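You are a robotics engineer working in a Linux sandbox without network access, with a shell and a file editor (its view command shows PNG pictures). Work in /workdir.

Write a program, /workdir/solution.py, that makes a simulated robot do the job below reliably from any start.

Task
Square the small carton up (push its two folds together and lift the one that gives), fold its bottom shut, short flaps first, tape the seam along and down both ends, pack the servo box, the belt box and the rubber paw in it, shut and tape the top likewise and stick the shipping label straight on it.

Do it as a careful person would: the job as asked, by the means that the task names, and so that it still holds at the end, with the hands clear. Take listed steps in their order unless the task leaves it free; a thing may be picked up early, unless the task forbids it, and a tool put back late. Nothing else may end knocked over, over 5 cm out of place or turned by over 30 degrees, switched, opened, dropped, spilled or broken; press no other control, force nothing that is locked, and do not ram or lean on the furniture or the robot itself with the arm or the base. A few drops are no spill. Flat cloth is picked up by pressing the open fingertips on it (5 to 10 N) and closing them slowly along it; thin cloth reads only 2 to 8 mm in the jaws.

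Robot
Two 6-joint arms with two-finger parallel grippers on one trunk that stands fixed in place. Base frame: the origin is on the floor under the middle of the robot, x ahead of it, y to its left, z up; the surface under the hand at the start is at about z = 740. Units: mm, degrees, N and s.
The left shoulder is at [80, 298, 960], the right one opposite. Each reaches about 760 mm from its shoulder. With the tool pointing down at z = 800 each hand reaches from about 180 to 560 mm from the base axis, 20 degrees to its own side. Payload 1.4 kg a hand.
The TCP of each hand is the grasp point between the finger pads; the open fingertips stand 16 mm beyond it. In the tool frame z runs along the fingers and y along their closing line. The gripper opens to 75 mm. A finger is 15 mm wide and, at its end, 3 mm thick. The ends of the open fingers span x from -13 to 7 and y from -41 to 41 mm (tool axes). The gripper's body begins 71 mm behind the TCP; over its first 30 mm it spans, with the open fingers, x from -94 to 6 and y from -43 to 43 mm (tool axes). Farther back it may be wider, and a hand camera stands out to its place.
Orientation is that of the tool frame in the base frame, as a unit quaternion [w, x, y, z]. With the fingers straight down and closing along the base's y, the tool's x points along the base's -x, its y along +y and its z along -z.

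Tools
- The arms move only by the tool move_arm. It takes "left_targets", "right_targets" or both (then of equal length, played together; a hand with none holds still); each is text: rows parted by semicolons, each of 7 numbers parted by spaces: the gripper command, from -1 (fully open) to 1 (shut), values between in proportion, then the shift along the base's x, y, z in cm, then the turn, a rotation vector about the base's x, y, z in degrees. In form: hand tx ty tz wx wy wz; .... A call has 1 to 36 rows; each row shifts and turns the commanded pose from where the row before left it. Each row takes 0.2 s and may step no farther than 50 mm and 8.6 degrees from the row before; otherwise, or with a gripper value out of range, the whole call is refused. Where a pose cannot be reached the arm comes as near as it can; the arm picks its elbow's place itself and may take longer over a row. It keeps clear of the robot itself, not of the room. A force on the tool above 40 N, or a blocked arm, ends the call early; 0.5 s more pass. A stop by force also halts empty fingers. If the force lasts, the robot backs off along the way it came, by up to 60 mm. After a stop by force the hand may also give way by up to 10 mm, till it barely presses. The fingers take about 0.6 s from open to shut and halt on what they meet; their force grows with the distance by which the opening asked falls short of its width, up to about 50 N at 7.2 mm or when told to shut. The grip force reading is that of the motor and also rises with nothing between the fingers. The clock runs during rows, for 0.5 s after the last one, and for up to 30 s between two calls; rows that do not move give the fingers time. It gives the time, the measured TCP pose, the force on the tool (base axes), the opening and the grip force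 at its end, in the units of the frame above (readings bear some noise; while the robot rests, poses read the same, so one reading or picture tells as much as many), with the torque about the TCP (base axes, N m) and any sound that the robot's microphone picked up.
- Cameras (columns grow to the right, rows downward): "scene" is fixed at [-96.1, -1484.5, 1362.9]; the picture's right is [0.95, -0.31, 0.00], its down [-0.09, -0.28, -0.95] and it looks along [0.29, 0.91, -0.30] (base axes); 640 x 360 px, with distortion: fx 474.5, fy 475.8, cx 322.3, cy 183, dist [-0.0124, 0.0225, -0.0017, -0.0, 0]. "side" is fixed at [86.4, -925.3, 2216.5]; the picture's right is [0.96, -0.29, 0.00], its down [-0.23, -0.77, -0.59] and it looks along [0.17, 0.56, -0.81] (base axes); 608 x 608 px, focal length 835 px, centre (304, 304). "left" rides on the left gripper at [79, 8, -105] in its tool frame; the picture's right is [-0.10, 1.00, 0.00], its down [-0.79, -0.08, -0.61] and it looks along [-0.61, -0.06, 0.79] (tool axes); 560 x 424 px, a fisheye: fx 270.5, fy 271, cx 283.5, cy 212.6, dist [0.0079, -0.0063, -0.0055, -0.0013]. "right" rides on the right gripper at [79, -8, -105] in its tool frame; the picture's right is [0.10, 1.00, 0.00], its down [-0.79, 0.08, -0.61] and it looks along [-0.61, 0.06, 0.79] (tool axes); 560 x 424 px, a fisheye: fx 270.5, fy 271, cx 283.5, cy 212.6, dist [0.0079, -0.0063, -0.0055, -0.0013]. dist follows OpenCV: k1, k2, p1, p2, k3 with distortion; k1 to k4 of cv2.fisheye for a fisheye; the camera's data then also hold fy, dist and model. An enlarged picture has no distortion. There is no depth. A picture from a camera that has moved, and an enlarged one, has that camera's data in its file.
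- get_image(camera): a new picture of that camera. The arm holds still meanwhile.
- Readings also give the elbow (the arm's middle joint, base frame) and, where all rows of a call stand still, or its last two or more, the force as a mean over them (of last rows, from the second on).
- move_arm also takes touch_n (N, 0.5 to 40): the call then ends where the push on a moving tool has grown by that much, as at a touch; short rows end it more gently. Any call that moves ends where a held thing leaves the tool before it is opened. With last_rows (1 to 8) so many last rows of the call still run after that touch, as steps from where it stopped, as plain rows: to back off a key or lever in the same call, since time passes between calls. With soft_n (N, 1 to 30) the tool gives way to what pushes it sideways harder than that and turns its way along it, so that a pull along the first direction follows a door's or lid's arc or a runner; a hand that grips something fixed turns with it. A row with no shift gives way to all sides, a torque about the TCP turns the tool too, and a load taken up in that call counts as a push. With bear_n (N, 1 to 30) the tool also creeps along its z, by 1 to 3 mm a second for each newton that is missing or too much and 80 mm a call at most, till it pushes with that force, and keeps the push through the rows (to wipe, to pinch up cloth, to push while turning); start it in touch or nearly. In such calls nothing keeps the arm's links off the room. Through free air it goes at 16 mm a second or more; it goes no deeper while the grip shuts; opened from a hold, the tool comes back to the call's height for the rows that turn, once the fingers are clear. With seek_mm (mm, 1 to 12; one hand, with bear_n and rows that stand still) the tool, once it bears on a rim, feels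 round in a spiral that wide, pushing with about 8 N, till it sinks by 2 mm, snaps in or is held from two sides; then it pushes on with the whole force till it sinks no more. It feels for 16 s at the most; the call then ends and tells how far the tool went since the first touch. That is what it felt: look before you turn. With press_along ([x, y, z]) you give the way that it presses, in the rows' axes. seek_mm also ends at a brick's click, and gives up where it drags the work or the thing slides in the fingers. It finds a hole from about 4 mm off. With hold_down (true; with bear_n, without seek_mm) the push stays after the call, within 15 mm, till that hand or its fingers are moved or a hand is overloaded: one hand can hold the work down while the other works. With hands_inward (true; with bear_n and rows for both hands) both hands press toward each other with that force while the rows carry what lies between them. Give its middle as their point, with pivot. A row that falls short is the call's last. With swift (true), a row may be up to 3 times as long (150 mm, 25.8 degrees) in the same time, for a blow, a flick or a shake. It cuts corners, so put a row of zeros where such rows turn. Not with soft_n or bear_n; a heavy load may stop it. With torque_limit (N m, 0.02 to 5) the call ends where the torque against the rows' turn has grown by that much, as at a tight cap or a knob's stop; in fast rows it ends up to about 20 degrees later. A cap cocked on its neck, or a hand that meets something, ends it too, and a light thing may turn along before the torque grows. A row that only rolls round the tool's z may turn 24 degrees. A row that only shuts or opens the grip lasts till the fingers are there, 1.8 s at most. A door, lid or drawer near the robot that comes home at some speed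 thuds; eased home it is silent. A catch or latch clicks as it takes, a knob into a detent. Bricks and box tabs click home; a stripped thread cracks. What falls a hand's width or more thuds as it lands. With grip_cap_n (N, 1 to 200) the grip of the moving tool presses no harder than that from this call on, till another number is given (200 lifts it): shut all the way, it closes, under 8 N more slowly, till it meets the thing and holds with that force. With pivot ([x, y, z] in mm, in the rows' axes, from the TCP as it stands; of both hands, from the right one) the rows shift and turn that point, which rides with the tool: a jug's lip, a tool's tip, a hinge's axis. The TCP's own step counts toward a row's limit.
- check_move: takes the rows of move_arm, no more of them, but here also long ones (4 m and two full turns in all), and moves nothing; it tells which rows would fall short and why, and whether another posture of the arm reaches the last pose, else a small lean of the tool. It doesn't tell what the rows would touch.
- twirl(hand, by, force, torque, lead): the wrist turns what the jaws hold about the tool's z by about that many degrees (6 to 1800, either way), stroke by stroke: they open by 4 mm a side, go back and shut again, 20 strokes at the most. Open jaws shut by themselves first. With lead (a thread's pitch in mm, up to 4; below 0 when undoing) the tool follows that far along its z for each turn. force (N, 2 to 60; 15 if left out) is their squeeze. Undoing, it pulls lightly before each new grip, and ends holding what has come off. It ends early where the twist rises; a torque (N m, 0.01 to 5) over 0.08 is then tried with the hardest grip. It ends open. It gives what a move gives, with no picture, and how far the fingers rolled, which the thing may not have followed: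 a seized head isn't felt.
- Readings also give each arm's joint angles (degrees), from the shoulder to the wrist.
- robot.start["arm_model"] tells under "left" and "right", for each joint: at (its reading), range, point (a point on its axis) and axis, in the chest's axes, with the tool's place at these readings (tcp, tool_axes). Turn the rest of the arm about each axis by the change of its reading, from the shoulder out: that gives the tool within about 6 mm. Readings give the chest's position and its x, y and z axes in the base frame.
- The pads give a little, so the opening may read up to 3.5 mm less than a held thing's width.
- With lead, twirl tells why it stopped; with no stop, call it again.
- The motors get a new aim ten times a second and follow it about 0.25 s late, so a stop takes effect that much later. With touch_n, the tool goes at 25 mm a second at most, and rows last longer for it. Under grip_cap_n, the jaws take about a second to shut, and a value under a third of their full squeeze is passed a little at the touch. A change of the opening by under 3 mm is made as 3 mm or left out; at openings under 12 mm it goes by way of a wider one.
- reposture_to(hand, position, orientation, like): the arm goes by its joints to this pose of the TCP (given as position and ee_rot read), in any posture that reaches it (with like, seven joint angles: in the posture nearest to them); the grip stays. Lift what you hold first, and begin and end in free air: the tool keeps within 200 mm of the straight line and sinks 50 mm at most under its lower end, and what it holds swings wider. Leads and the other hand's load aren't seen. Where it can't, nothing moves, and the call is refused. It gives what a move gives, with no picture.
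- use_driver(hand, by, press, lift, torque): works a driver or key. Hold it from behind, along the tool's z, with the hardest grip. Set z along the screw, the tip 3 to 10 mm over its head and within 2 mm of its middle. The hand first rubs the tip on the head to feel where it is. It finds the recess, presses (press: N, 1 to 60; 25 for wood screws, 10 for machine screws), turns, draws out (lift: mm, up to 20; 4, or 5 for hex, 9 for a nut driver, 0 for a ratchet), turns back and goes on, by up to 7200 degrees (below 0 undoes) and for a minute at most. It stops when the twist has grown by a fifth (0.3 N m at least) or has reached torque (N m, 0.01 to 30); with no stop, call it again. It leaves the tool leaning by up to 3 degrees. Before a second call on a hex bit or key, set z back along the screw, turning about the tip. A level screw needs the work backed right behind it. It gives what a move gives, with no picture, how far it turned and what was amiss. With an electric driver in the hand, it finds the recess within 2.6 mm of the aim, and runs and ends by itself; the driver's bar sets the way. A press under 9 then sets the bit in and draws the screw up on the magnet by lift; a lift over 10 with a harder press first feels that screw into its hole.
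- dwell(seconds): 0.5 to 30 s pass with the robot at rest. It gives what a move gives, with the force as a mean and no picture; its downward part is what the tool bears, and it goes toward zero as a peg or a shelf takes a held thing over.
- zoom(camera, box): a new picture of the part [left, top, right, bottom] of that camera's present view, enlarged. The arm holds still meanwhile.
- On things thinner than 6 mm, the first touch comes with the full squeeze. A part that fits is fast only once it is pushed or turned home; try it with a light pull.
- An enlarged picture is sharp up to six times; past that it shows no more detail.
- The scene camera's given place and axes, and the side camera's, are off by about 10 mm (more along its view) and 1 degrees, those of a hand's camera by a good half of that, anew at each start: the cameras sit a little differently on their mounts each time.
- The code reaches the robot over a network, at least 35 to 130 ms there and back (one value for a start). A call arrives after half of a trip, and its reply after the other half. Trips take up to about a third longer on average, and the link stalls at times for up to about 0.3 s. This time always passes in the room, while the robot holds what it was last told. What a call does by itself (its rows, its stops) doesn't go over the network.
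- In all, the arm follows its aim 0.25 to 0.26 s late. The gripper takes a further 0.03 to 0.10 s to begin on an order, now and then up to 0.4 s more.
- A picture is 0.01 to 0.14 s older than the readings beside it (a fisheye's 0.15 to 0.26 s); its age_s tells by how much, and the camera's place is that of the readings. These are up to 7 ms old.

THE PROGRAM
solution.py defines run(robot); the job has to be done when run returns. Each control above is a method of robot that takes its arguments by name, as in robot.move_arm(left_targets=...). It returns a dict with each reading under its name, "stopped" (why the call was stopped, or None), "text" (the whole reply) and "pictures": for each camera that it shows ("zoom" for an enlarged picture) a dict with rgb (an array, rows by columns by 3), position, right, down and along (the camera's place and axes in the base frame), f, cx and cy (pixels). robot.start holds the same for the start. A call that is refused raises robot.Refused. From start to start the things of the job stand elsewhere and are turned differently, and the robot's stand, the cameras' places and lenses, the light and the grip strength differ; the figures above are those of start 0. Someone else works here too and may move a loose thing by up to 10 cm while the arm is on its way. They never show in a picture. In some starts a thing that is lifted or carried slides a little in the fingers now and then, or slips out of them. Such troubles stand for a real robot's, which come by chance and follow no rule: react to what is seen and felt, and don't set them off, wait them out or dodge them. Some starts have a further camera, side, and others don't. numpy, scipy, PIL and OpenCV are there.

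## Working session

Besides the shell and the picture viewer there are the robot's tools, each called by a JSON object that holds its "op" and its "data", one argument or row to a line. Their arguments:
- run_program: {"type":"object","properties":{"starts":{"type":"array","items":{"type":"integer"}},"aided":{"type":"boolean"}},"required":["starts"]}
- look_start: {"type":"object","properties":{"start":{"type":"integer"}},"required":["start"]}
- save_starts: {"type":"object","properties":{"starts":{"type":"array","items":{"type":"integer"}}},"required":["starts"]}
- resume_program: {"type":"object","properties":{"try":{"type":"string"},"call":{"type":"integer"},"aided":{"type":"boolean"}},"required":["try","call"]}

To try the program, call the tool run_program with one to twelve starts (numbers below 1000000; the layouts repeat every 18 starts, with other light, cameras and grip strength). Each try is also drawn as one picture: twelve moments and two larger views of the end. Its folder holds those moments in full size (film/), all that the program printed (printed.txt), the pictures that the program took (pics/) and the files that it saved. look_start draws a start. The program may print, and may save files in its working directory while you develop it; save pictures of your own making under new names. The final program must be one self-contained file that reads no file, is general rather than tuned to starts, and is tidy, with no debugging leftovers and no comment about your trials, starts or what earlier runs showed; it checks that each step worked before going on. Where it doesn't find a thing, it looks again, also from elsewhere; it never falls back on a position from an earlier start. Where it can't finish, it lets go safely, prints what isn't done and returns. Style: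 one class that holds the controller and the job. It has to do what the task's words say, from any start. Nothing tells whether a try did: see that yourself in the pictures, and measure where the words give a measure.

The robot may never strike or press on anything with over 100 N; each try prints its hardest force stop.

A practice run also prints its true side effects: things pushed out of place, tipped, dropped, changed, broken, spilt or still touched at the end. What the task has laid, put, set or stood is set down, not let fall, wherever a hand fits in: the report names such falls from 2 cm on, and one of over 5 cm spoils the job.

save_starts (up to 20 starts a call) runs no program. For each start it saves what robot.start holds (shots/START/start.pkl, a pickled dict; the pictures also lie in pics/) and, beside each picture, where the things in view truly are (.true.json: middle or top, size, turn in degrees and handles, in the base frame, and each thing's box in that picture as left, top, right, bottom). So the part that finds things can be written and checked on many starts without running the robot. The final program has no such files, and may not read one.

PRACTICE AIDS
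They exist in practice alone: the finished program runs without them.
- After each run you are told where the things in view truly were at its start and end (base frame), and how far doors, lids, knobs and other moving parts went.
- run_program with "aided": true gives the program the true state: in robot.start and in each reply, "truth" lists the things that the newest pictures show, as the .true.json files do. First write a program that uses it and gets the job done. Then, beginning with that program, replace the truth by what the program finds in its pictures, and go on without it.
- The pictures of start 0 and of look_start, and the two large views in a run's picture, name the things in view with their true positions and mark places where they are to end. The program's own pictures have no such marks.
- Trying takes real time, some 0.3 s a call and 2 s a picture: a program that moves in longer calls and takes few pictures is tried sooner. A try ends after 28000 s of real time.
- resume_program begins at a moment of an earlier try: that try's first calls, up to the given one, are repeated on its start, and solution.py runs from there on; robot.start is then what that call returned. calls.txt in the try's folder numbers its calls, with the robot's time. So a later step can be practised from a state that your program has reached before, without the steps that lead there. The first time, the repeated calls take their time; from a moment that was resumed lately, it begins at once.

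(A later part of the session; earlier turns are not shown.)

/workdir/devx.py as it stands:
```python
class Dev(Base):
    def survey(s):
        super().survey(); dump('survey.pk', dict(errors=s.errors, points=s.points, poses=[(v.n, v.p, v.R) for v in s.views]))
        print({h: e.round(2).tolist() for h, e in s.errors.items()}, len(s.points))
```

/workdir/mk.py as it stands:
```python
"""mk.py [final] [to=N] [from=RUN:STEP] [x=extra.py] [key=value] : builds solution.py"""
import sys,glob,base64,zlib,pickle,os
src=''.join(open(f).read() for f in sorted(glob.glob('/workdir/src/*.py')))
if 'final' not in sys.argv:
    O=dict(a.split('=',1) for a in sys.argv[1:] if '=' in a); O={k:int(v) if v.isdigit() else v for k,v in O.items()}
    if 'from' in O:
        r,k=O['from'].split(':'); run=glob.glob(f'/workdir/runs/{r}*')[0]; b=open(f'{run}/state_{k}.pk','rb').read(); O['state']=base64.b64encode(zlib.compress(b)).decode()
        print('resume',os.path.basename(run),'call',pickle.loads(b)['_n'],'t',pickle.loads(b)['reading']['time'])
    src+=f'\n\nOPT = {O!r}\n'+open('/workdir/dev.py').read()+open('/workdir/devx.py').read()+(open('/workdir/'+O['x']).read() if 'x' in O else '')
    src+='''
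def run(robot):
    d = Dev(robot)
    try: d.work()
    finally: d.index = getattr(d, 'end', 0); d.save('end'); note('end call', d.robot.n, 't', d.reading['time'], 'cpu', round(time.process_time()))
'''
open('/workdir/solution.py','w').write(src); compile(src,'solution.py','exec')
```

View /workdir/v/a.png

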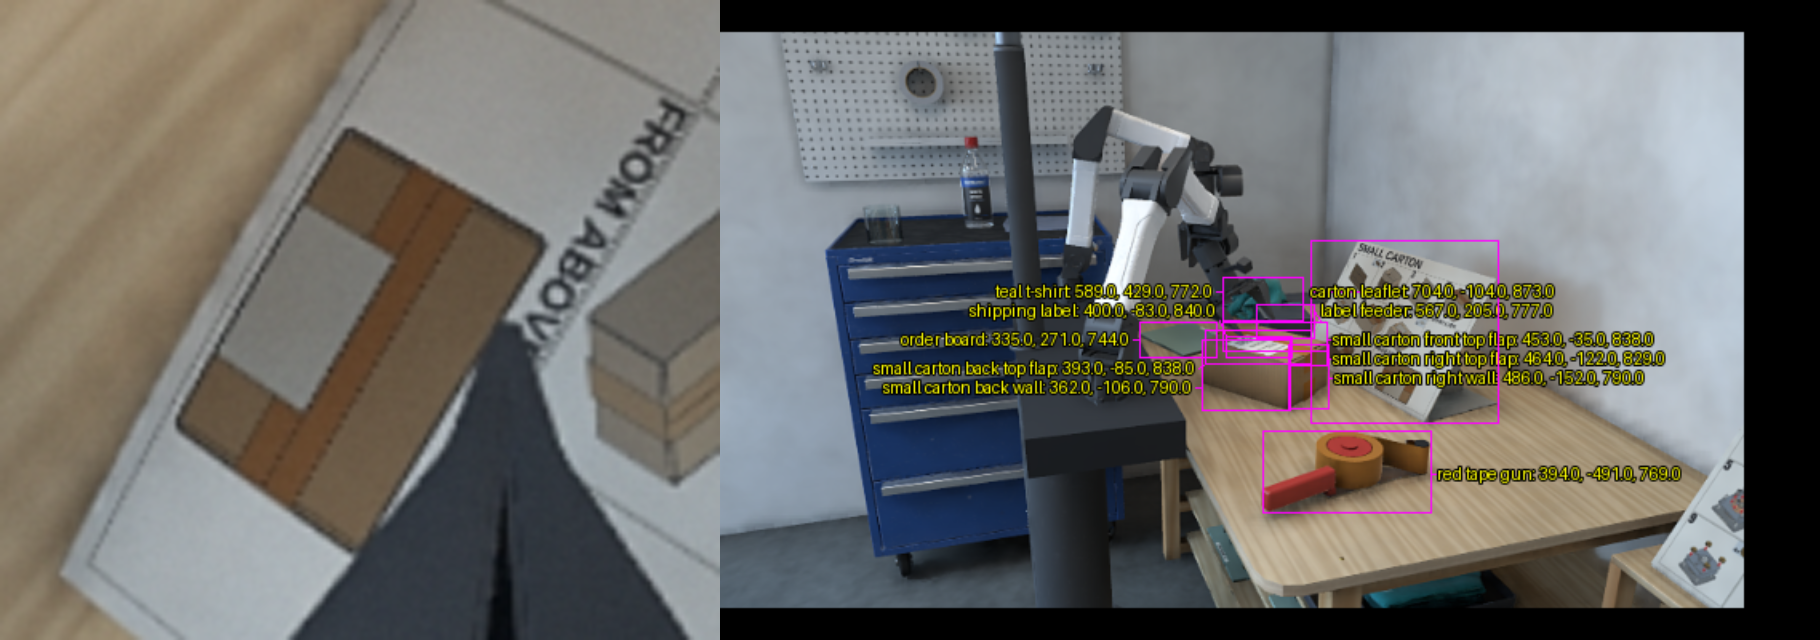

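```bash
cd /workdir; ls; ls runs | tail -8; wc -l src/*.py dev.py devx.py mk.py lib.py off.py; cat src/a_head.py src/b_math.py
```

```text
dev.py
devx.py
geo.py
lib.py
m.sh
mk.py
mont.py
off.py
old
pics
runs
shots
solution.py
src
start0
top.py
txt.py
v
050_start0
051_start0
052_start0
053_start0
054_start0
055_start0
056_start0
057_start2
   62 src/a_head.py
  280 src/b_math.py
  157 src/c_shapes.py
  253 src/d_arm.py
   65 src/e_see.py
   10 src/f_job.py
   71 dev.py
    4 devx.py
   16 mk.py
  515 lib.py
   42 off.py
 1475 total
"""Make up, pack, tape and label a small carton with a two-armed robot.

The arms are soft and read their poses some millimetres wrong. So the job begins with a survey, in which
the hand cameras calibrate the arms and map the table. From then on each step looks, acts and looks again.
Units are mm, degrees and N, and places are given in the base frame unless they say otherwise.
"""
from collections import namedtuple
from types import SimpleNamespace

import cv2
import numpy as np
from scipy.linalg import block_diag
from scipy.spatial.distance import cdist
from scipy.spatial.transform import Rotation

X, Y, Z = np.eye(3)
ZERO = np.zeros(3)
TABLE = 740.0

# The robot
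HANDS = ('left', 'right')
SIDE = {'left': -1, 'right': 1}
OTHER = {'left': 'right', 'right': 'left'}
SHOULDER = {'left': np.array([60.0, 300, 960]), 'right': np.array([60.0, -300, 960])}
SHOULDER_LINK, UPPER_ARM, FOREARM, WRIST_LINK, ELBOW_BEND = 20.0, 264.0, 252.25, 74.0, 13.76
WRIST_TO_TCP = np.array([44.0, 0, 166.3])
JOINT_RANGE = np.array([[-148, 173], [-88, 118], [ELBOW_BEND + 8, 175], [-88, 88], [2, 178], [-118, 118]])
STIFFNESS = np.array([80, 80, 80, 11.5, 11.5, 11.5])    # N m per radian at the motors
PLAY = np.array([0, 0.04, 0.12, 0.35, 1.0, 0])          # degrees per N m that the motors do not read
HOME = np.array([-10, 12, 95, 68, 90, -10])
OPEN, SHUT = 75.0, 0.0
TIP = np.array([0, 0, 16.0])
CAMERA = np.array([79.0, 0, -105])
GAZE = np.array([-0.3, 0, 0.954])                       # the line of sight that the fingers leave free
SURVEY_JOINTS = np.array([[0, 19, 106, 49, 131, -84], [27, 15, 119, 1, 99, -86], [24, 42, 60, 77, 78, -93],
                          [31, 40, 89, 76, 144, -101], [62, 14, 131, 62, 143, 3], [51, 31, 78, 72, 93, 103],
                          [19, 26, 93, 52, 53, 77], [-6, 16, 107, 56, 49, 78], [-31, 10, 140, -15, 43, 101]])

MAP_X, MAP_Y = np.arange(150, 800, 5.0), np.arange(-780, 500, 5.0)

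# The carton: inner size, the heights of its walls (the short ones are lower), and its flaps
LENGTH, WIDTH, CARD, FLAP = 220.0, 150.0, 3.5, 76.0
HINGES = np.array([44.0, 44, 48, 48])    # from the middle of the walls at -x, +x, -y and +y

# The tape gun as it lies on its side, with x from its handle to its roller
HUB = np.array([37.0, 11, 29])
HANDLE = np.array([-90.0, -15, 29])
ROLLER = np.array([143.0, -45, 29])

Pose = namedtuple('Pose', 'p R')
Box = namedtuple('Box', 'p R half')
# The tool's point `tip` is to be at p and to exert force and moment there; along `gives` it goes where the work lets it.
Aim = namedtuple('Aim', 'p R tip force moment gives', defaults=(TIP, ZERO, ZERO, ZERO))

# The carton's middle and heading, the angle between its walls, the fold of the flaps at the end that is worked on,
# whether it lies on a long wall, and whether its other end is shut.
Carton = namedtuple('Carton', 'x y yaw wall flaps lying shut')
# A thing's parts for many guesses at once: their middles, their half axes as columns, and which of them are round.
Solids = namedtuple('Solids', 'centres halves round')

TRUNK_BEAM = Box(np.array([60.0, 0, 821]), np.eye(3), np.array([100, 400, 36]))


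# ---------------------------------------------------------------------------------------------------- geometry

def vec(*values):
    return np.array(values, float)


def stack(*parts):
    """Join arrays of like or broadcastable shape along a new last axis."""
    return np.stack(np.broadcast_arrays(*parts), -1).astype(float)


def norm(v):
    return np.linalg.norm(v, axis=-1)


def unit(v):
    return v / (norm(v)[..., None] + 1e-12)


def dot(a, b):
    return (a * b).sum(-1)


def sind(angle):
    return np.sin(np.radians(angle))


def cosd(angle):
    return np.cos(np.radians(angle))


def atand(y, x):
    return np.degrees(np.arctan2(y, x))


def wrap(angle, period=360):
    return (angle + period / 2) % period - period / 2


def heading(angle):
    return stack(cosd(angle), sind(angle), 0)


def mix(a, b, angle):
    """The direction that lies `angle` from a toward b, which is square to it."""
    return cosd(angle)[..., None] * a + sind(angle)[..., None] * b


def spin(axis, angle):
    return Rotation.from_rotvec(np.multiply.outer(angle, unit(axis)), degrees=True).as_matrix()


def turned(rotation_vector):
    return Rotation.from_rotvec(rotation_vector, degrees=True).as_matrix()


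def rotvec(R):
    return Rotation.from_matrix(R).as_rotvec(degrees=True)


def axes(z, x):
    """The orientation with this z axis whose x axis is nearest to x."""
    z = unit(z)
    x = unit(x - z * dot(x, z)[..., None])
    return stack(x, np.cross(z, x), z)


def jaw_axes(z, closing, camera_side):
    """The tool orientation with its fingers along z, closing along that line, the camera toward that side."""
    x = np.cross(closing, z)
    return axes(z, x if x @ camera_side > 0 else -x)


def on_table(x, y, yaw):
    return Pose(vec(x, y, TABLE), spin(Z, yaw))


def at(frame, x, y, z):
    return frame.p + stack(x, y, z) @ frame.R.T


def way(frame, x, y, z):
    return frame.R @ vec(x, y, z)


def local(frame, points):
    return (points - frame.p) @ frame.R


def yaw_of(frame):
    return atand(frame.R[1, 0], frame.R[0, 0])


def grid(*ranges):
    """All combinations of the given values, one in each row."""
    return stack(*np.meshgrid(*ranges, indexing='ij')).reshape(-1, len(ranges))


def box_gap(box, centres, radii):
    """How far the nearest of some spheres is from a box."""
    beyond = np.abs(local(box, centres)) - box.half
    return (norm(np.maximum(beyond, 0)) + np.minimum(beyond.max(-1), 0) - radii).min(-1)


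# -------------------------------------------------------------------------------------------------- kinematics

def forward(hand, q):
    """The tool's pose and each joint's place and axis at the joint angles q, for one posture or many."""
    side = SIDE[hand]
    turn, shoulder, elbow, pitch, swing, roll = np.moveaxis(np.asarray(q, float), -1, 0)
    out, across = heading(side * turn), heading(side * turn + 90)
    first = SHOULDER[hand] + 0 * out
    second = first + SHOULDER_LINK * out
    third = second + UPPER_ARM * mix(Z, out, shoulder)
    fourth = third + FOREARM * mix(Z, out, shoulder + elbow - ELBOW_BEND)
    last_link = mix(Z, out, shoulder + elbow + pitch)
    wrist = fourth + WRIST_LINK * last_link
    hinge = np.cross(across, last_link)
    z = mix(last_link, across, side * (90 - swing))
    x = mix(hinge, np.cross(z, hinge), side * roll)
    R = stack(x, np.cross(z, x), z)
    places = np.stack([first, second, third, fourth, wrist, wrist], -2)
    directions = np.stack([side * Z + 0 * out, across, across, across, side * hinge, side * z], -2)
    return Pose(wrist + R @ WRIST_TO_TCP, R), places, directions


def inverse(hand, pose):
    """The joint angles for one tool pose or many, and the degrees that are left to the nearest limit."""
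    side = SIDE[hand]
    x, z = pose.R[..., 0], pose.R[..., 2]
    wrist = pose.p - pose.R @ WRIST_TO_TCP - SHOULDER[hand]
    turn = atand(wrist[..., 1], wrist[..., 0])
    out, across = heading(turn), heading(turn + 90)
    slope = atand(dot(z, out), z[..., 2]) % 360
    last_link = mix(Z, out, slope)
    span = wrist - WRIST_LINK * last_link - SHOULDER_LINK * out
    cosine = (dot(span, span) - UPPER_ARM ** 2 - FOREARM ** 2) / (2 * UPPER_ARM * FOREARM)
    bend = np.degrees(np.arccos(np.clip(cosine, -1, 1)))
    shoulder = atand(dot(span, out), span[..., 2]) - atand(FOREARM * sind(bend), UPPER_ARM + FOREARM * cosd(bend))
    hinge = np.cross(across, last_link)
    q = stack(side * turn, shoulder, bend + ELBOW_BEND, slope - shoulder - bend - ELBOW_BEND,
              90 - side * atand(dot(z, across), dot(z, last_link)), side * atand(dot(np.cross(hinge, x), z), dot(hinge, x)))
    margin = np.minimum(q - JOINT_RANGE[:, 0], JOINT_RANGE[:, 1] - q).min(-1)
    return q, margin - 500 * np.maximum(cosine - 1, 0)


def shifted(hand, pose, change):
    """The pose that results when the joints turn by change(tool pose, joint places, joint axes)."""
    q = inverse(hand, pose)[0]
    before, places, directions = forward(hand, q)
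    after = forward(hand, q + change(before, places, directions))[0]
    return Pose(pose.p + after.p - before.p, after.R @ before.R.T @ pose.R)


def droop(tool, places, directions):
    """The degrees by which each joint gives under the arm's own weight, unseen by its motor."""
    centres = [places[1:3].mean(0), places[2:4].mean(0), places[3], places[4], at(tool, -44, 0, -100)]
    moments = np.cross(np.array(centres) - places[:, None], -9.81e-3 * Z)
    return PLAY * dot(np.triu(np.tile([1.0, 1.0, 0.4, 0.35, 0.8], (6, 1)), -1), dot(moments, directions[:, None]))


def loaded(hand, pose, point, force, moment):
    """The pose to command so that the soft arm, standing at `pose`, exerts a force at `point` and a moment."""
    def wind_up(_, places, directions):
        return np.degrees(dot(directions, np.cross(point - places, force) / 1000 + moment) / STIFFNESS)
    return shifted(hand, pose, wind_up)


def arm_spheres(hand, q, opening, load=()):
    """Centres and radii of spheres that cover an arm, its hand and the load's spheres (in tool axes)."""
    tool, places, directions = forward(hand, q)
    fingers = [(x, side * (opening / 2 + y), z, r) for side in (-1, 1) for x, y, z, r in
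               ((1, 2, 10, 7), (-3, 4, -5, 11), (-7, 8, -25, 16), (-8, 14, -50, 17), (-38, 10, -50, 17))]
    body = [(x, y, -84, 22) for x in (-74, -44, -14) for y in (-30, 0, 30)]
    rest = [(-44, 0, -122, 34), (15, 0, -112, 12), (48, 0, -112, 12), (84, -8 * SIDE[hand], -112, 19)]
    held = np.array(fingers + body + rest + list(load), float)
    centres = [tool.p[..., None, :] + held[:, :3] @ np.swapaxes(tool.R, -1, -2)]
    for joint, count in ((1, 6), (2, 7), (3, 3)):
        share = np.linspace(0, 1, count)[:, None]
        centres.append((1 - share) * places[..., [joint], :] + share * places[..., [joint + 1], :])
    centres.append(places[..., [4], :] - 45 * SIDE[hand] * directions[..., [4], :])
    return np.concatenate(centres, -2), np.r_[held[:, 3], np.full(17, 38.0)]


# ----------------------------------------------------------------------------------------------------- cameras

def distort(lens, angle):
    k, square = lens.dist, angle * angle
    return 1 + square * (k[0] + square * (k[1] + square * (k[2] + square * k[3])))


def pixels(lens, points):
    """Where a fisheye lens shows points that are given in its own axes."""
    radius = np.hypot(points[..., 0], points[..., 1]) + 1e-9
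    angle = np.arctan2(radius, points[..., 2])
    return points[..., :2] * (angle * distort(lens, angle) / radius)[..., None] * lens.focal + lens.centre


def bearings(lens, uv):
    """The directions, in the camera's own axes, in which pixels look."""
    flat = (uv - lens.centre) / lens.focal
    angle = radius = norm(flat) + 1e-9
    for _ in range(6):
        angle = radius / distort(lens, angle)
    return stack(*np.moveaxis(flat, -1, 0) * np.sin(angle) / radius, np.cos(angle))


def project(view, points):
    return pixels(view, local(view, points))


def on_level(view, uv, height):
    """The points at the given height that pixels show."""
    rays = bearings(view, uv) @ view.R.T
    return view.p + rays * ((height - view.p[2]) / rays[..., 2:])


def sample(image, uv):
    """An image's values at any array of pixel places; zero outside it."""
    flat = uv.reshape(-1, 2).astype(np.float32)
    padded = np.pad(flat, ((0, -len(flat) % 512), (0, 0))).reshape(-1, 512, 2)
    values = cv2.remap(image, padded, None, cv2.INTER_LINEAR)
    return values.reshape(-1, *image.shape[2:])[:len(flat)].reshape(uv.shape[:-1] + image.shape[2:])


def feature_tracks(views):
    """Lists of (view number, pixel) that show one and the same feature."""
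    sift = cv2.SIFT_create(2000, contrastThreshold=0.012)
    found = []
    for view in views:
        keys, looks = sift.detectAndCompute(cv2.cvtColor(view.rgb, cv2.COLOR_RGB2GRAY), view.clear)
        uv = np.array([key.pt for key in keys]) - 0.25
        found.append((uv, np.sqrt(looks / looks.sum(1, keepdims=True)), bearings(view, uv)))
    parent = {}

    def root(item):
        while parent.setdefault(item, item) != item:
            item = parent[item]
        return item

    for i, (_, looks_i, rays_i) in enumerate(found):
        for j, (_, looks_j, rays_j) in enumerate(found[:i]):
            likeness = looks_i @ looks_j.T
            planes = np.cross(unit(views[i].p - views[j].p), rays_i @ views[i].R.T)
            likeness[np.abs(planes @ views[j].R @ rays_j.T) > 0.15] = 0
            a, b = np.arange(len(likeness)), likeness.argmax(1)
            best, mutual = likeness[a, b], likeness.argmax(0)[b] == a
            likeness[a, b] = 0
            keep = mutual & (1 - best < 0.6 * (1 - likeness.max(1)))
            a, b = a[keep], b[keep]
            if len(a) < 12:
                continue
            agree = cv2.findEssentialMat(rays_i[a, :2] / rays_i[a, 2:], rays_j[b, :2] / rays_j[b, 2:], np.eye(3),
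                                         cv2.RANSAC, 0.999, 1 / views[i].focal[0])[1]
            if agree is not None and agree.sum() >= 12:
                for m, n in zip(a[agree.ravel() > 0], b[agree.ravel() > 0]):
                    parent[root((i, m))] = root((j, n))
    tracks = {}
    for item in list(parent):
        tracks.setdefault(root(item), []).append(item)
    return [[(i, found[i][0][k]) for i, k in track] for track in tracks.values()
            if len({i for i, _ in track}) == len(track)]


def sum_by(index, values, count):
    total = np.zeros((count,) + values.shape[1:])
    np.add.at(total, index, values)
    return total


def triangulate(eyes, rays, point_of, count):
    """The points where bundles of rays meet, and which of them lie sensibly in front of their cameras."""
    square = np.eye(3) - rays[:, :, None] * rays[:, None, :]
    points = np.linalg.solve(sum_by(point_of, square, count) + 1e-9 * np.eye(3),
                             sum_by(point_of, square @ eyes[..., None], count))[..., 0]
    seen = points[point_of] - eyes
    wrong = (dot(unit(seen), rays) < 0.95) | (norm(seen) < 120) | (norm(seen) > 4000)
    return points, np.bincount(point_of, wrong, count) == 0
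```

```bash
cd /workdir; cat src/c_shapes.py src/e_see.py src/f_job.py
```

```text
# ------------------------------------------------------------------------------------------ shapes in pictures

def tint_of(rgb):
    """Log brightness, log red over green and log green over blue: the last two hardly change in shadow."""
    red, green, blue = np.moveaxis(np.log(cv2.GaussianBlur(rgb.astype(np.float32), (0, 0), 0.9) + 10), -1, 0)
    return stack((red + green + blue) / 3, red - green, green - blue).astype(np.float32)


def ramp(value, low, high):
    """From -1 at `low` to 1 at `high`, and no farther."""
    return np.clip(2 * (value - low) / (high - low) - 1, -1, 1)


def looks_card(tint):
    """These tests tell from -1 to 1 how well a tint, less the table's own, fits a material."""
    return np.minimum(ramp(tint[..., 1] + tint[..., 2], -0.05, 0.15), ramp(tint[..., 1] - tint[..., 2], 0.4, 0.2))


def looks_red(tint):
    return ramp(tint[..., 1] - tint[..., 2], 0.3, 0.7)


def edge_maps(view):
    """For eight directions across an edge, how clear such an edge is at each pixel, from 0 to 1."""
    du, dv = (cv2.Sobel(view.tint * np.float32([1, 3, 3]), -1, *order) for order in ((1, 0), (0, 1)))
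    uu, uv, vv = dot(du, du), dot(du, dv), dot(dv, dv)
    total = uu + vv + 1e-9
    peak = cv2.dilate(total, np.ones((3, 3))) + 5 * np.median(total[view.clear > 0])
    strength = np.where(view.clear > 0, total / peak, 0)
    return [(strength * ((uu * cosd(a) ** 2 + uv * sind(2 * a) + vv * sind(a) ** 2) / total) ** 3).astype(np.float32)
            for a in np.arange(8) * 22.5]


def outline(solids):
    """Samples along the edges of one set of solids: their part, and their place and direction in its half axes."""
    samples = []
    for part, (halves, is_round) in enumerate(zip(solids.halves, solids.round)):
        size = 2 * norm(halves.T)
        if is_round:
            angles = np.linspace(0, 360, int(size[0] / 3), endpoint=False)
            samples += [(part, heading(angle) + Z, heading(angle + 90)) for angle in angles]
            continue
        for axis in np.flatnonzero(size > 8):
            count = int(size[axis] / 14) + 2
            samples += [(part, np.roll(place, axis), np.eye(3)[axis])
                        for place in grid((2 * np.arange(count) + 1) / count - 1, (-1, 1), (-1, 1))]
    return tuple(map(np.array, zip(*samples)))


def spots(solids, parts, places):
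    return solids.centres[..., parts, :] + np.einsum('...nij,nj->...ni', solids.halves[..., parts, :, :], places)


def unhidden(solids, points, eye):
    """Which points none of the solids hides from the eye."""
    into = np.linalg.inv(solids.halves * np.where(solids.round[:, None], (0.8, 0.8, 1), 1)[:, None])
    start = np.einsum('bij,nbj->nbi', into, (points + 0.5 * unit(eye - points))[:, None] - solids.centres)
    along = np.einsum('bij,nj->nbi', into, eye - points) + 1e-9
    ends = np.sort([(-0.999 - start) / along, (0.999 - start) / along], axis=0)
    return ~(np.maximum(ends[0].max(-1), 0) < ends[1].min(-1)).any(-1)


def edge_score(views, maps, shape, about, only=None):
    """A function that tells for guesses near `about` how well the shape's edges lie on edges in the views."""
    solids = shape(about)
    parts, places, directions = outline(solids)
    points = spots(solids, parts, places)
    onward = points + unit(np.einsum('nij,nj->ni', solids.halves[parts], directions))
    shown = []
    for view, image in zip(views, maps):
        uv = project(view, points)
        seen = unhidden(solids, points, view.p) & (sample(view.clear, uv) > 0)
        if only is not None:
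            seen &= np.isin(parts, only)
        du, dv = (project(view, onward) - uv)[seen].T
        rows = np.round(atand(du, -dv) / 22.5) % 8 * len(view.clear)
        shown.append((view, image, seen, stack(0, rows)))

    def score(guesses):
        everywhere = spots(shape(guesses), parts, places)
        total = sum(sample(image, np.clip(project(view, everywhere[..., seen, :]), 0, np.flip(view.clear.shape) - 1)
                           + shift).sum(-1) for view, image, seen, shift in shown if seen.any())
        return (total + np.zeros(guesses.shape[:-1])) / max(10, sum(seen.sum() for _, _, seen, _ in shown))
    return score


def colour_score(views, images, shape, about):
    """A function that tells for guesses how well the shape's parts lie on its colour in the views."""
    halves = shape(about).halves
    inner = np.array([[0.7, 0.7, 0.7], [-0.7, -0.7, 0.7], [0.7, -0.7, -0.7], [-0.7, 0.7, -0.7], [0, 0, 0]])
    parts, places = np.repeat(np.arange(len(halves)), len(inner)), np.tile(inner, (len(halves), 1))

    def score(guesses):
        points = spots(shape(guesses), parts, places)
        return np.mean([sample(image, project(view, points)).mean(-1) for view, image in zip(views, images)], 0)
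    return score


def placed(solids, origin, R):
    centres, halves, is_round = solids
    return Solids(origin[..., None, :] + centres @ np.swapaxes(R, -1, -2), R[..., None, :, :] @ halves, np.array(is_round))


def blocks(*parts):
    """Upright solids from rows of middle, size and roundness."""
    return Solids(np.array([part[0] for part in parts], float), np.array([np.diag(part[1]) / 2 for part in parts]),
                  np.array([part[2] for part in parts]))


def standing(solids, level=TABLE):
    """The shape of a rigid thing that stands on a level, as a function of x, y and yaw."""
    return lambda guess: placed(solids, stack(guess[..., 0], guess[..., 1], level), spin(Z, guess[..., 2]))


GUN = blocks((HANDLE, (126, 22, 34), False), (HUB, (73, 73, 52), True), (HUB, (106, 106, 48), True),
             (ROLLER, (24, 24, 50), True))


def carton_shape(carton):
    """The carton's walls, working flaps and other flaps as a function of x, y, yaw, wall angle and four folds."""
    def shape(guess):
        wall, folds = guess[..., 3], guess[..., 4:]
        across = heading(wall)
        along = X + 0 * across
        runs = np.stack([across, across, along, along], -2)
        outward = np.stack([heading(wall + 90), heading(wall - 90), 0 * along - Y, 0 * along + Y], -2)
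        middles = np.stack([-LENGTH * along, LENGTH * along, -WIDTH * across, WIDTH * across], -2) / 2 + CARD / 2 * outward
        spans = vec(WIDTH, WIDTH, LENGTH, LENGTH)[:, None] / 2
        centres, halves = [middles], [stack(runs * spans, outward * CARD / 2, HINGES[:, None] * Z)]
        for end, angles in ((Z, folds), (-Z, 0 * folds + 90 * carton.shut)):
            centres.append(middles + HINGES[:, None] * end + FLAP / 2 * mix(end, -outward, angles))
            halves.append(stack(runs * (spans - 3), CARD / 2 * mix(outward, end, angles), FLAP / 2 * mix(end, -outward, angles)))
        height = CARD + WIDTH / 2 * sind(wall) if carton.lying else middle_height(carton)
        return placed((np.concatenate(centres, -2), np.concatenate(halves, -3), [False] * 12),
                      stack(guess[..., 0], guess[..., 1], TABLE + height), spin(Z, guess[..., 2]) @ spin(X, 90 * carton.lying))
    return shape


def middle_height(carton):
    """How high the middle of the standing carton's walls is above the table."""
    return HINGES[-1] + (CARD / 2 if carton.shut else FLAP)


def carton_numbers(carton):
    return np.r_[carton[:4], carton.flaps].astype(float)


def carton_frame(carton):
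    return on_table(carton.x, carton.y, carton.yaw)


def carton_box(carton):
    frame, solids = carton_frame(carton), carton_shape(carton)(carton_numbers(carton))
    corners = local(frame, solids.centres[:, None] + grid(*[(-1, 1)] * 3) @ solids.halves.transpose(0, 2, 1)).reshape(-1, 3)
    return Box(at(frame, *(corners.min(0) + corners.max(0)) / 2), frame.R, np.ptp(corners, axis=0) / 2)

    def climb(self, score, guess, spread, rounds, first=100):
        """Search around a guess for the numbers with the best score, narrowing in on the best of each round."""
        scatter = np.diag(np.square(spread))
        for size in [first] + [100] * (rounds - 1):
            tries = self.random.multivariate_normal(guess, scatter, size, check_valid='ignore')
            best = tries[np.argsort(-score(tries))[:12]]
            if size > 100:
                guess, scatter = best[0], scatter * (30 / size) ** (2 / 3)
                continue
            scatter = 0.55 * scatter + 0.45 * (best - guess).T @ (best - guess) / len(best)
            guess = best.mean(0)
        return guess

    def colours(self, views, test):
        return [cv2.GaussianBlur(np.where(view.clear > 0, test(view.tint - self.wood[view.hand]), 0).astype(np.float32),
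                                 (0, 0), 2) for view in views]

    def rough_fit(self, views, shape, test, guess, spread):
        """Where a shape lies on its colour, and how well from -1 to 1."""
        score = colour_score(views, self.colours(views, test), shape, guess)
        found = self.climb(score, guess, spread, 12, first=3000)
        return found, score(found[None])[0]

    def fine_fit(self, views, shape, guess, spread):
        """Where, near a guess, a shape's edges lie on the views' edges, and how well from 0 to 1."""
        found, spread = guess, np.array(spread, float)
        for view in views:
            view.edges = getattr(view, 'edges', None) or edge_maps(view)
        for blur, share in ((4, 1), (2, 0.4), (1, 0.15)):
            maps = [np.vstack([cv2.GaussianBlur(edges, (0, 0), blur) for edges in view.edges]) for view in views]
            score = edge_score(views, maps, shape, found)
            found = self.climb(lambda tries: np.log(score(tries) + 1e-6)
                               - 0.003 * np.square((tries - guess) / (spread + 1e-6)).sum(-1), found, share * spread, 8)
        return found, score(found[None])[0]

    def survey(self):
        self.opening = {hand: SHUT for hand in HANDS}
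        self.travel(left=HOME, right=HOME)
        views = []
        for hand in HANDS:
            for q in SURVEY_JOINTS:
                self.travel(**{hand: q})
                views.append(self.picture(hand))
            self.travel(**{hand: HOME})
        self.points = self.calibrate(views)
        self.views = views

    def map_table(self, views):
        """Learn the table's tint in each camera, and return the table top as all views agree on it."""
        cells = stack(MAP_X[:, None], MAP_Y, TABLE)
        layers = []
        for hand in HANDS:
            seen = []
            for view in (view for view in views if view.hand == hand):
                uv = project(view, cells)
                steep = (sample(view.clear, uv) == 255) & (unit(view.p - cells)[..., 2] > 0.4)
                seen.append(np.ma.array(sample(view.tint, uv), mask=np.repeat(~steep[..., None], 3, -1)))
            tints = np.ma.median(np.ma.array(seen), 0)[:, :, 1:].compressed().reshape(-1, 2)
            warm = tints[tints.sum(1) > np.percentile(tints.sum(1), 40)]
            self.wood[hand] = np.r_[0, np.median(warm, 0)]
            for _ in range(8):
                self.wood[hand][1:] = tints[norm(tints - self.wood[hand][1:]) < 0.05].mean(0)
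            layers += [layer - self.wood[hand] for layer in seen]
        return np.ma.median(np.ma.array(layers), 0).filled(-1)

    def steps(self):
        return [('survey the table', self.survey)]

    def work(self):
        for name, step in self.steps():
            step()


def run(robot):
    Packer(robot).work()
```

```bash
cd /workdir; cat src/d_arm.py
```

```text
class Packer:
    """The controller of both arms, what it sees, and the job."""

    def __init__(self, robot):
        self.robot = robot
        self.reading = robot.start
        self.random = np.random.default_rng(0)
        self.errors = {hand: np.zeros(12) for hand in HANDS}    # of six joint readings, camera place and camera turn
        self.mount = {}    # each hand camera's pose on its tool, as told
        self.wood = {}    # the table's tint in each hand camera
        self.order = {hand: self.read_pose(hand) for hand in HANDS}    # the commanded poses, in the robot's own terms
        self.lag = {hand: np.zeros(6) for hand in HANDS}    # what has to be added to an aim for the hand to get there
        self.opening = {hand: OPEN for hand in HANDS}
        self.load = {hand: () for hand in HANDS}
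        self.heard = ''
        self.floor = TABLE + 130    # free travel stays above this height
        self.leaflet = self.carton = self.gun = None

    # ------------------------------------------------------------------------------------------------ the arms

    def read_pose(self, hand):
        w, x, y, z = self.reading[f'{hand}_ee_rot']
        return Pose(vec(*self.reading[f'{hand}_position']), Rotation.from_quat([x, y, z, w]).as_matrix())

    def width(self, hand):
        return self.reading[f'{hand}_width']

    def true_pose(self, hand, read):
        return shifted(hand, read, lambda *arm: self.errors[hand][:6] + droop(*arm))

    def as_read(self, hand, true):
        return shifted(hand, true, lambda *arm: -self.errors[hand][:6] - droop(*arm))

    def pose(self, hand):
        return self.true_pose(hand, self.read_pose(hand))

    def joints(self, hand):
        return inverse(hand, self.order[hand])[0]

    def command(self, hand, aim):
        """The pose to order for an aim. Where the arm falls short, the tool leans outward about its tip."""
        lag = self.lag[hand]
        outward = (aim.p - SHOULDER[hand]) * (X + Y)
        for lean in range(0, 41, 2):
            R = spin(np.cross(outward, Z), lean) @ turned(lag[3:]) @ aim.R
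            pose = Pose(aim.p + lag[:3] - R @ aim.tip, R)
            if inverse(hand, pose)[1] > -3:
                pose = self.as_read(hand, loaded(hand, pose, aim.p, aim.force, aim.moment))
                if inverse(hand, pose)[1] > 2:
                    return pose
        raise RuntimeError(f'the {hand} hand cannot reach {aim.p.round()}')

    def play(self, paths, step=35, swing=7, rest=0, **options):
        """Move the hands together through lists of commanded poses, in rows of at most `step` mm and `swing` degrees."""
        rows = {hand: [] for hand in paths}
        for poses in zip(*paths.values()):
            legs = {hand: np.r_[pose.p - self.order[hand].p, rotvec(pose.R @ self.order[hand].R.T)]
                    for hand, pose in zip(paths, poses)}
            count = 1 + int(max(max(norm(leg[:3]) / step, norm(leg[3:]) / swing) for leg in legs.values()))
            for hand, pose in zip(paths, poses):
                rows[hand] += [legs[hand] / count * (0.1, 0.1, 0.1, 1, 1, 1)] * count
                self.order[hand] = pose
        texts = {hand: [' '.join(f'{value:.4f}' for value in (1 - 2 * self.opening[hand] / OPEN, *row))
                        for row in rows[hand] + [np.zeros(6)] * rest] for hand in paths}
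        self.heard = ''
        for first in range(0, max(map(len, texts.values())), 36):
            targets = {f'{hand}_targets': '; '.join(text[first:first + 36]) for hand, text in texts.items()}
            self.reading = self.robot.move_arm(**targets, **options)
            self.heard += str(self.reading.get('heard') or '')
            if self.reading['stopped'] or 'out of reach' in self.reading['text']:
                self.order.update({hand: self.read_pose(hand) for hand in paths})
                raise RuntimeError(f'a move ended early: {self.reading["stopped"] or "out of reach"}')

    def drive(self, step=12, swing=5, gain=0.5, turn_gain=0.0, **aims):
        """Move hands in straight lines to an aim or through a list of aims, and learn how far they lag behind."""
        aims = {hand: aim if isinstance(aim, list) else [aim] for hand, aim in aims.items()}
        self.play({hand: [self.command(hand, aim) for aim in path] for hand, path in aims.items()}, step, swing)
        misses = {}
        for hand, path in aims.items():
            aim, pose = path[-1], self.pose(hand)
            misses[hand] = aim.p - at(pose, *aim.tip)
            self.lag[hand] = self.lag[hand] + np.r_[gain * (misses[hand] - aim.gives * (misses[hand] @ aim.gives)),
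                                                    turn_gain * rotvec(aim.R @ pose.R.T)]
            self.lag[hand] = np.clip(self.lag[hand], -vec(25, 25, 25, 8, 8, 8), vec(25, 25, 25, 8, 8, 8))
        return misses

    def settle(self, within=2.0, step=15, turn_gain=0.0, **aims):
        """Drive to aims in free air, and again until the hands are there."""
        for _ in range(4):
            if max(map(norm, self.drive(step, gain=0.8, turn_gain=turn_gain, **aims).values())) < within:
                return

    def grip(self, hand, opening, **options):
        self.opening[hand] = opening
        self.play({hand: [self.order[hand]]}, **options)
        return self.width(hand)

    def wait(self, seconds):
        self.reading = self.robot.dwell(seconds=seconds)

    def room(self, hand, q):
        """How much room postures have, beyond a margin, to the table's things, the robot, the leaflet and the carton."""
        centres, radii = self.spheres(hand, q)
        other, other_radii = self.spheres(OTHER[hand], self.joints(OTHER[hand]))
        apart = (cdist(centres.reshape(-1, 3), other) - other_radii).min(-1).reshape(centres.shape[:-1])
        boxes = [TRUNK_BEAM] + [box for box in (self.leaflet, self.carton and carton_box(self.carton)) if box]
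        return stack((centres[..., 2] - radii).min(-1) - self.floor, (apart - radii).min(-1) - 45,
                     *[box_gap(box, centres, radii) - 25 for box in boxes])

    def spheres(self, hand, q):
        return arm_spheres(hand, q + self.errors[hand][:6], self.opening[hand], self.load[hand])

    def route(self, hand, goal):
        """Joint angles along a short free way to the posture `goal`, or None. Near its ends it may have less room."""
        start = self.joints(hand)
        lever = vec(6, 6, 5, 3, 3, 2)
        noise = self.random.normal(size=(400, 2, 6)) * np.linspace(0.3, 1.6, 400)[:, None, None] * (12, 12, 14, 18, 14, 14)
        vias = np.array([0.8 * start + 0.2 * goal, 0.2 * start + 0.8 * goal]) + noise - vec(0, 8, 3, -6, 0, 0)
        vias[::3] = (start + goal) / 2 + 1.5 * noise[::3, :1] - vec(0, 10, 3, -6, 0, 0)
        ways = [np.vstack([start, via, goal]) for via in np.clip(vias, JOINT_RANGE[:, 0] + 6, JOINT_RANGE[:, 1] - 6)]
        ways.sort(key=lambda corners: norm(np.diff(corners, axis=0) * lever).sum())
        for corners in [np.array([start, goal])] + ways:
            marks = np.r_[0, np.cumsum(norm(np.diff(corners, axis=0) * lever) + 1e-6)]
            gone = np.linspace(0, marks[-1], int(marks[-1] / 20) + 2)
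            q = stack(*[np.interp(gone, marks, angles) for angles in corners.T])
            room = self.room(hand, q)
            least = np.minimum(room[0] + 0.1 * gone[:, None], room[-1] + 0.1 * gone[::-1, None])
            if (room > np.minimum(least, 0) - 3).all() and np.allclose(inverse(hand, forward(hand, q)[0])[0], q):
                return q
        return None

    def travel(self, **goals):
        """Bring hands through free air, one after the other, to aims or to joint angles."""
        for hand, goal in goals.items():
            self.lag[hand] = np.zeros(6)
            q = inverse(hand, self.command(hand, goal))[0] if isinstance(goal, Aim) else goal
            path = self.route(hand, q) if self.room(hand, q)[1] > -25 else None
            if path is None and not self.load[OTHER[hand]] and q is not HOME:
                self.travel(**{OTHER[hand]: HOME})
                path = self.route(hand, q)
            if path is None:
                raise RuntimeError(f'the {hand} hand finds no free way')
            poses = [Pose(p, R) for p, R in zip(*forward(hand, path[1:])[0])]
            self.play({hand: poses}, rest=2)

    # --------------------------------------------------------------------------------------------- the cameras

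    def camera_pose(self, view):
        tool, errors, mount = self.true_pose(view.hand, view.tool), self.errors[view.hand], self.mount[view.hand]
        return Pose(at(tool, *mount.p + errors[6:9]), tool.R @ turned(errors[9:]) @ mount.R)

    def picture(self, hand):
        """A view from a hand's camera, with the mask of the pixels that the robot does not cover."""
        shot = self.robot.get_image(camera=hand)['pictures'][hand]
        tool = self.read_pose(hand)
        self.mount.setdefault(hand, Pose(local(tool, shot['position']), tool.R.T @ axes(shot['along'], shot['right'])))
        view = SimpleNamespace(hand=hand, rgb=shot['rgb'], tint=tint_of(shot['rgb']), tool=tool, dist=shot['dist'],
                               focal=vec(shot['f'], shot['fy']), centre=vec(shot['cx'], shot['cy']))
        view.p, view.R = self.camera_pose(view)
        view.clear = cv2.circle(np.zeros(view.rgb.shape[:2], np.uint8), view.centre.astype(int), 272, 255, -1)
        for arm in HANDS:
            width = self.width(arm)
            centres, radii = arm_spheres(arm, inverse(arm, self.pose(arm))[0], width, self.load[arm])
            for centre, radius in zip(local(view, centres), radii):
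                if centre[2] > 0.3 * norm(centre) > 0.4 * radius:
                    cv2.circle(view.clear, pixels(view, centre).astype(int),
                               int(view.focal[0] * np.arcsin(radius / norm(centre))) + 8, 0, -1)
        return view

    def look(self, hand, target, bearing, elevation=55, distance=380):
        """A view of a point from about the given bearing, elevation and distance, as the arm can manage."""
        stray = self.random.normal(size=(3000, 3)) * np.linspace(0.3, 2, 3000)[:, None]
        eyes = target + (distance + 30 * stray[:, :1]) * mix(heading(bearing + 15 * stray[:, 1]), Z,
                                                            np.minimum(elevation + 8 * stray[:, 2], 88))
        R = axes(target - eyes, heading(self.random.uniform(0, 360, 3000))) @ axes(GAZE, X).T
        q, margin = inverse(hand, Pose(eyes - R @ CAMERA, R))
        cost = dot(stray, stray) + norm(q - self.joints(hand)) / 40
        q = q[np.argsort(np.where(margin > 8, cost, np.inf))[:min(300, (margin > 8).sum())]]
        free = q[self.room(hand, q).min(-1) > 5] if len(q) else q
        if not len(free):
            raise RuntimeError(f'the {hand} camera finds no place to look from')
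        self.travel(**{hand: free[0]})
        return self.picture(hand)

    def calibrate(self, views):
        """Adjust views, features and the arms' errors until they agree. Returns the well-placed features."""
        tracks = feature_tracks(views)
        count, size = len(tracks), 6 * len(views)
        view_of, uv = map(np.array, zip(*[sight for track in tracks for sight in track]))
        point_of = np.repeat(np.arange(count), [len(track) for track in tracks])
        rays = np.array([bearings(views[i], pixel) for i, pixel in zip(view_of, uv)])
        lens = views[0]
        for turn, scale in enumerate([15] * 3 + [6] * 3 + [2.5] * 3 + [1] * 9):
            eyes, R = np.array([view.p for view in views])[view_of], np.array([view.R for view in views])[view_of]
            if turn in (0, 3, 6, 9):
                points, good = triangulate(eyes, (R @ rays[..., None])[..., 0], point_of, count)
            seen = points[point_of] - eyes
            inside = (seen[:, None] @ R)[:, 0]
            error = pixels(lens, inside) - pixels(lens, rays)
            by_point = stack(*[pixels(lens, inside + 1e-3 * e) - pixels(lens, inside) for e in (X, Y, Z)]) \
                @ R.transpose(0, 2, 1) * 1e3
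            by_view = np.concatenate([-by_point, np.cross(by_point, seen[:, None])], -1)
            weight = (good[point_of] / (1 + dot(error, error) / scale ** 2) / max(0.4, scale / 3) ** 2)[:, None, None]
            point_t, view_t = weight * by_point.transpose(0, 2, 1), weight * by_view.transpose(0, 2, 1)
            firmness = sum_by(point_of, point_t @ by_point, count) * (1 + 1e-4 * np.eye(3)) + 1e-7 * np.eye(3)
            point_pull = sum_by(point_of, point_t @ error[..., None], count)[..., 0]
            if turn == 12:
                sure = good & (np.linalg.inv(firmness)[:, 2, 2] < 2.25)
                levels = TABLE + np.arange(-12, 12, 0.25)
                level = levels[np.exp(-0.5 * ((points[sure, 2:] - levels) / 1.5) ** 2).sum(0).argmax()]
                on_top = sure & (np.abs(points[:, 2] - level) < 3)
            if turn >= 12:
                firmness[on_top, 2, 2] += 0.25
                point_pull[on_top, 2] += 0.25 * (points[on_top, 2] - TABLE)
            spread = np.linalg.inv(firmness)
            link = np.zeros((count, len(views), 6, 3))
            link[point_of, view_of] = view_t @ by_point
            link = link.reshape(count, size, 3)
            matrix, pull = self.arm_terms(views)
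            matrix[:size, :size] += block_diag(*sum_by(view_of, view_t @ by_view, len(views))) \
                - np.tensordot(link @ spread, link, ((0, 2), (0, 2)))
            pull[:size] += sum_by(view_of, view_t @ error[..., None], len(views)).ravel() \
                - (link @ spread @ point_pull[..., None]).sum(0)[:, 0]
            change = -np.linalg.solve(matrix, pull)
            points = points - (spread @ (point_pull + change[:size] @ link)[..., None])[..., 0]
            for view, step in zip(views, change[:size].reshape(-1, 6)):
                view.p, view.R = view.p + step[:3], turned(np.degrees(step[3:])) @ view.R
            for hand, step in zip(HANDS, change[size:].reshape(2, 12)):
                self.errors[hand] = self.errors[hand] + step
        if (np.bincount(view_of, good[point_of] & (norm(error) < 1), len(views)) > 20).mean() < 0.6:
            raise RuntimeError('the survey shows too little to calibrate the arms')
        return points[good & (np.trace(spread, axis1=1, axis2=2) < 9)]

    def arm_terms(self, views):
        """Normal equations that tie each view to its arm, and keep the arms' errors small."""
        size = 6 * len(views)
        prior = np.tile(np.repeat([1.5, 1.5, 5, 0.35], 3) ** -2.0, 2)
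        slack = np.repeat([0.6, np.radians(0.09)], 3) ** -2.0
        matrix = np.diag(np.r_[np.zeros(size), prior])
        pull = np.r_[np.zeros(size), prior * np.concatenate([self.errors[hand] for hand in HANDS])]
        for i, view in enumerate(views):
            expected = self.camera_pose(view)
            tool, places, directions = forward(view.hand, inverse(view.hand, view.tool)[0])
            by_joints = np.radians(np.vstack([np.cross(directions, expected.p - places).T, directions.T]))
            slope = np.zeros((6, size + 24))
            slope[:, 6 * i:6 * i + 6] = np.eye(6)
            first = size + 12 * HANDS.index(view.hand)
            slope[:, first:first + 12] = -np.hstack([by_joints, block_diag(tool.R, np.radians(tool.R))])
            matrix += slope.T * slack @ slope
            pull += slope.T * slack @ np.r_[view.p - expected.p, np.radians(rotvec(view.R @ expected.R.T))]
        return matrix, pull
```

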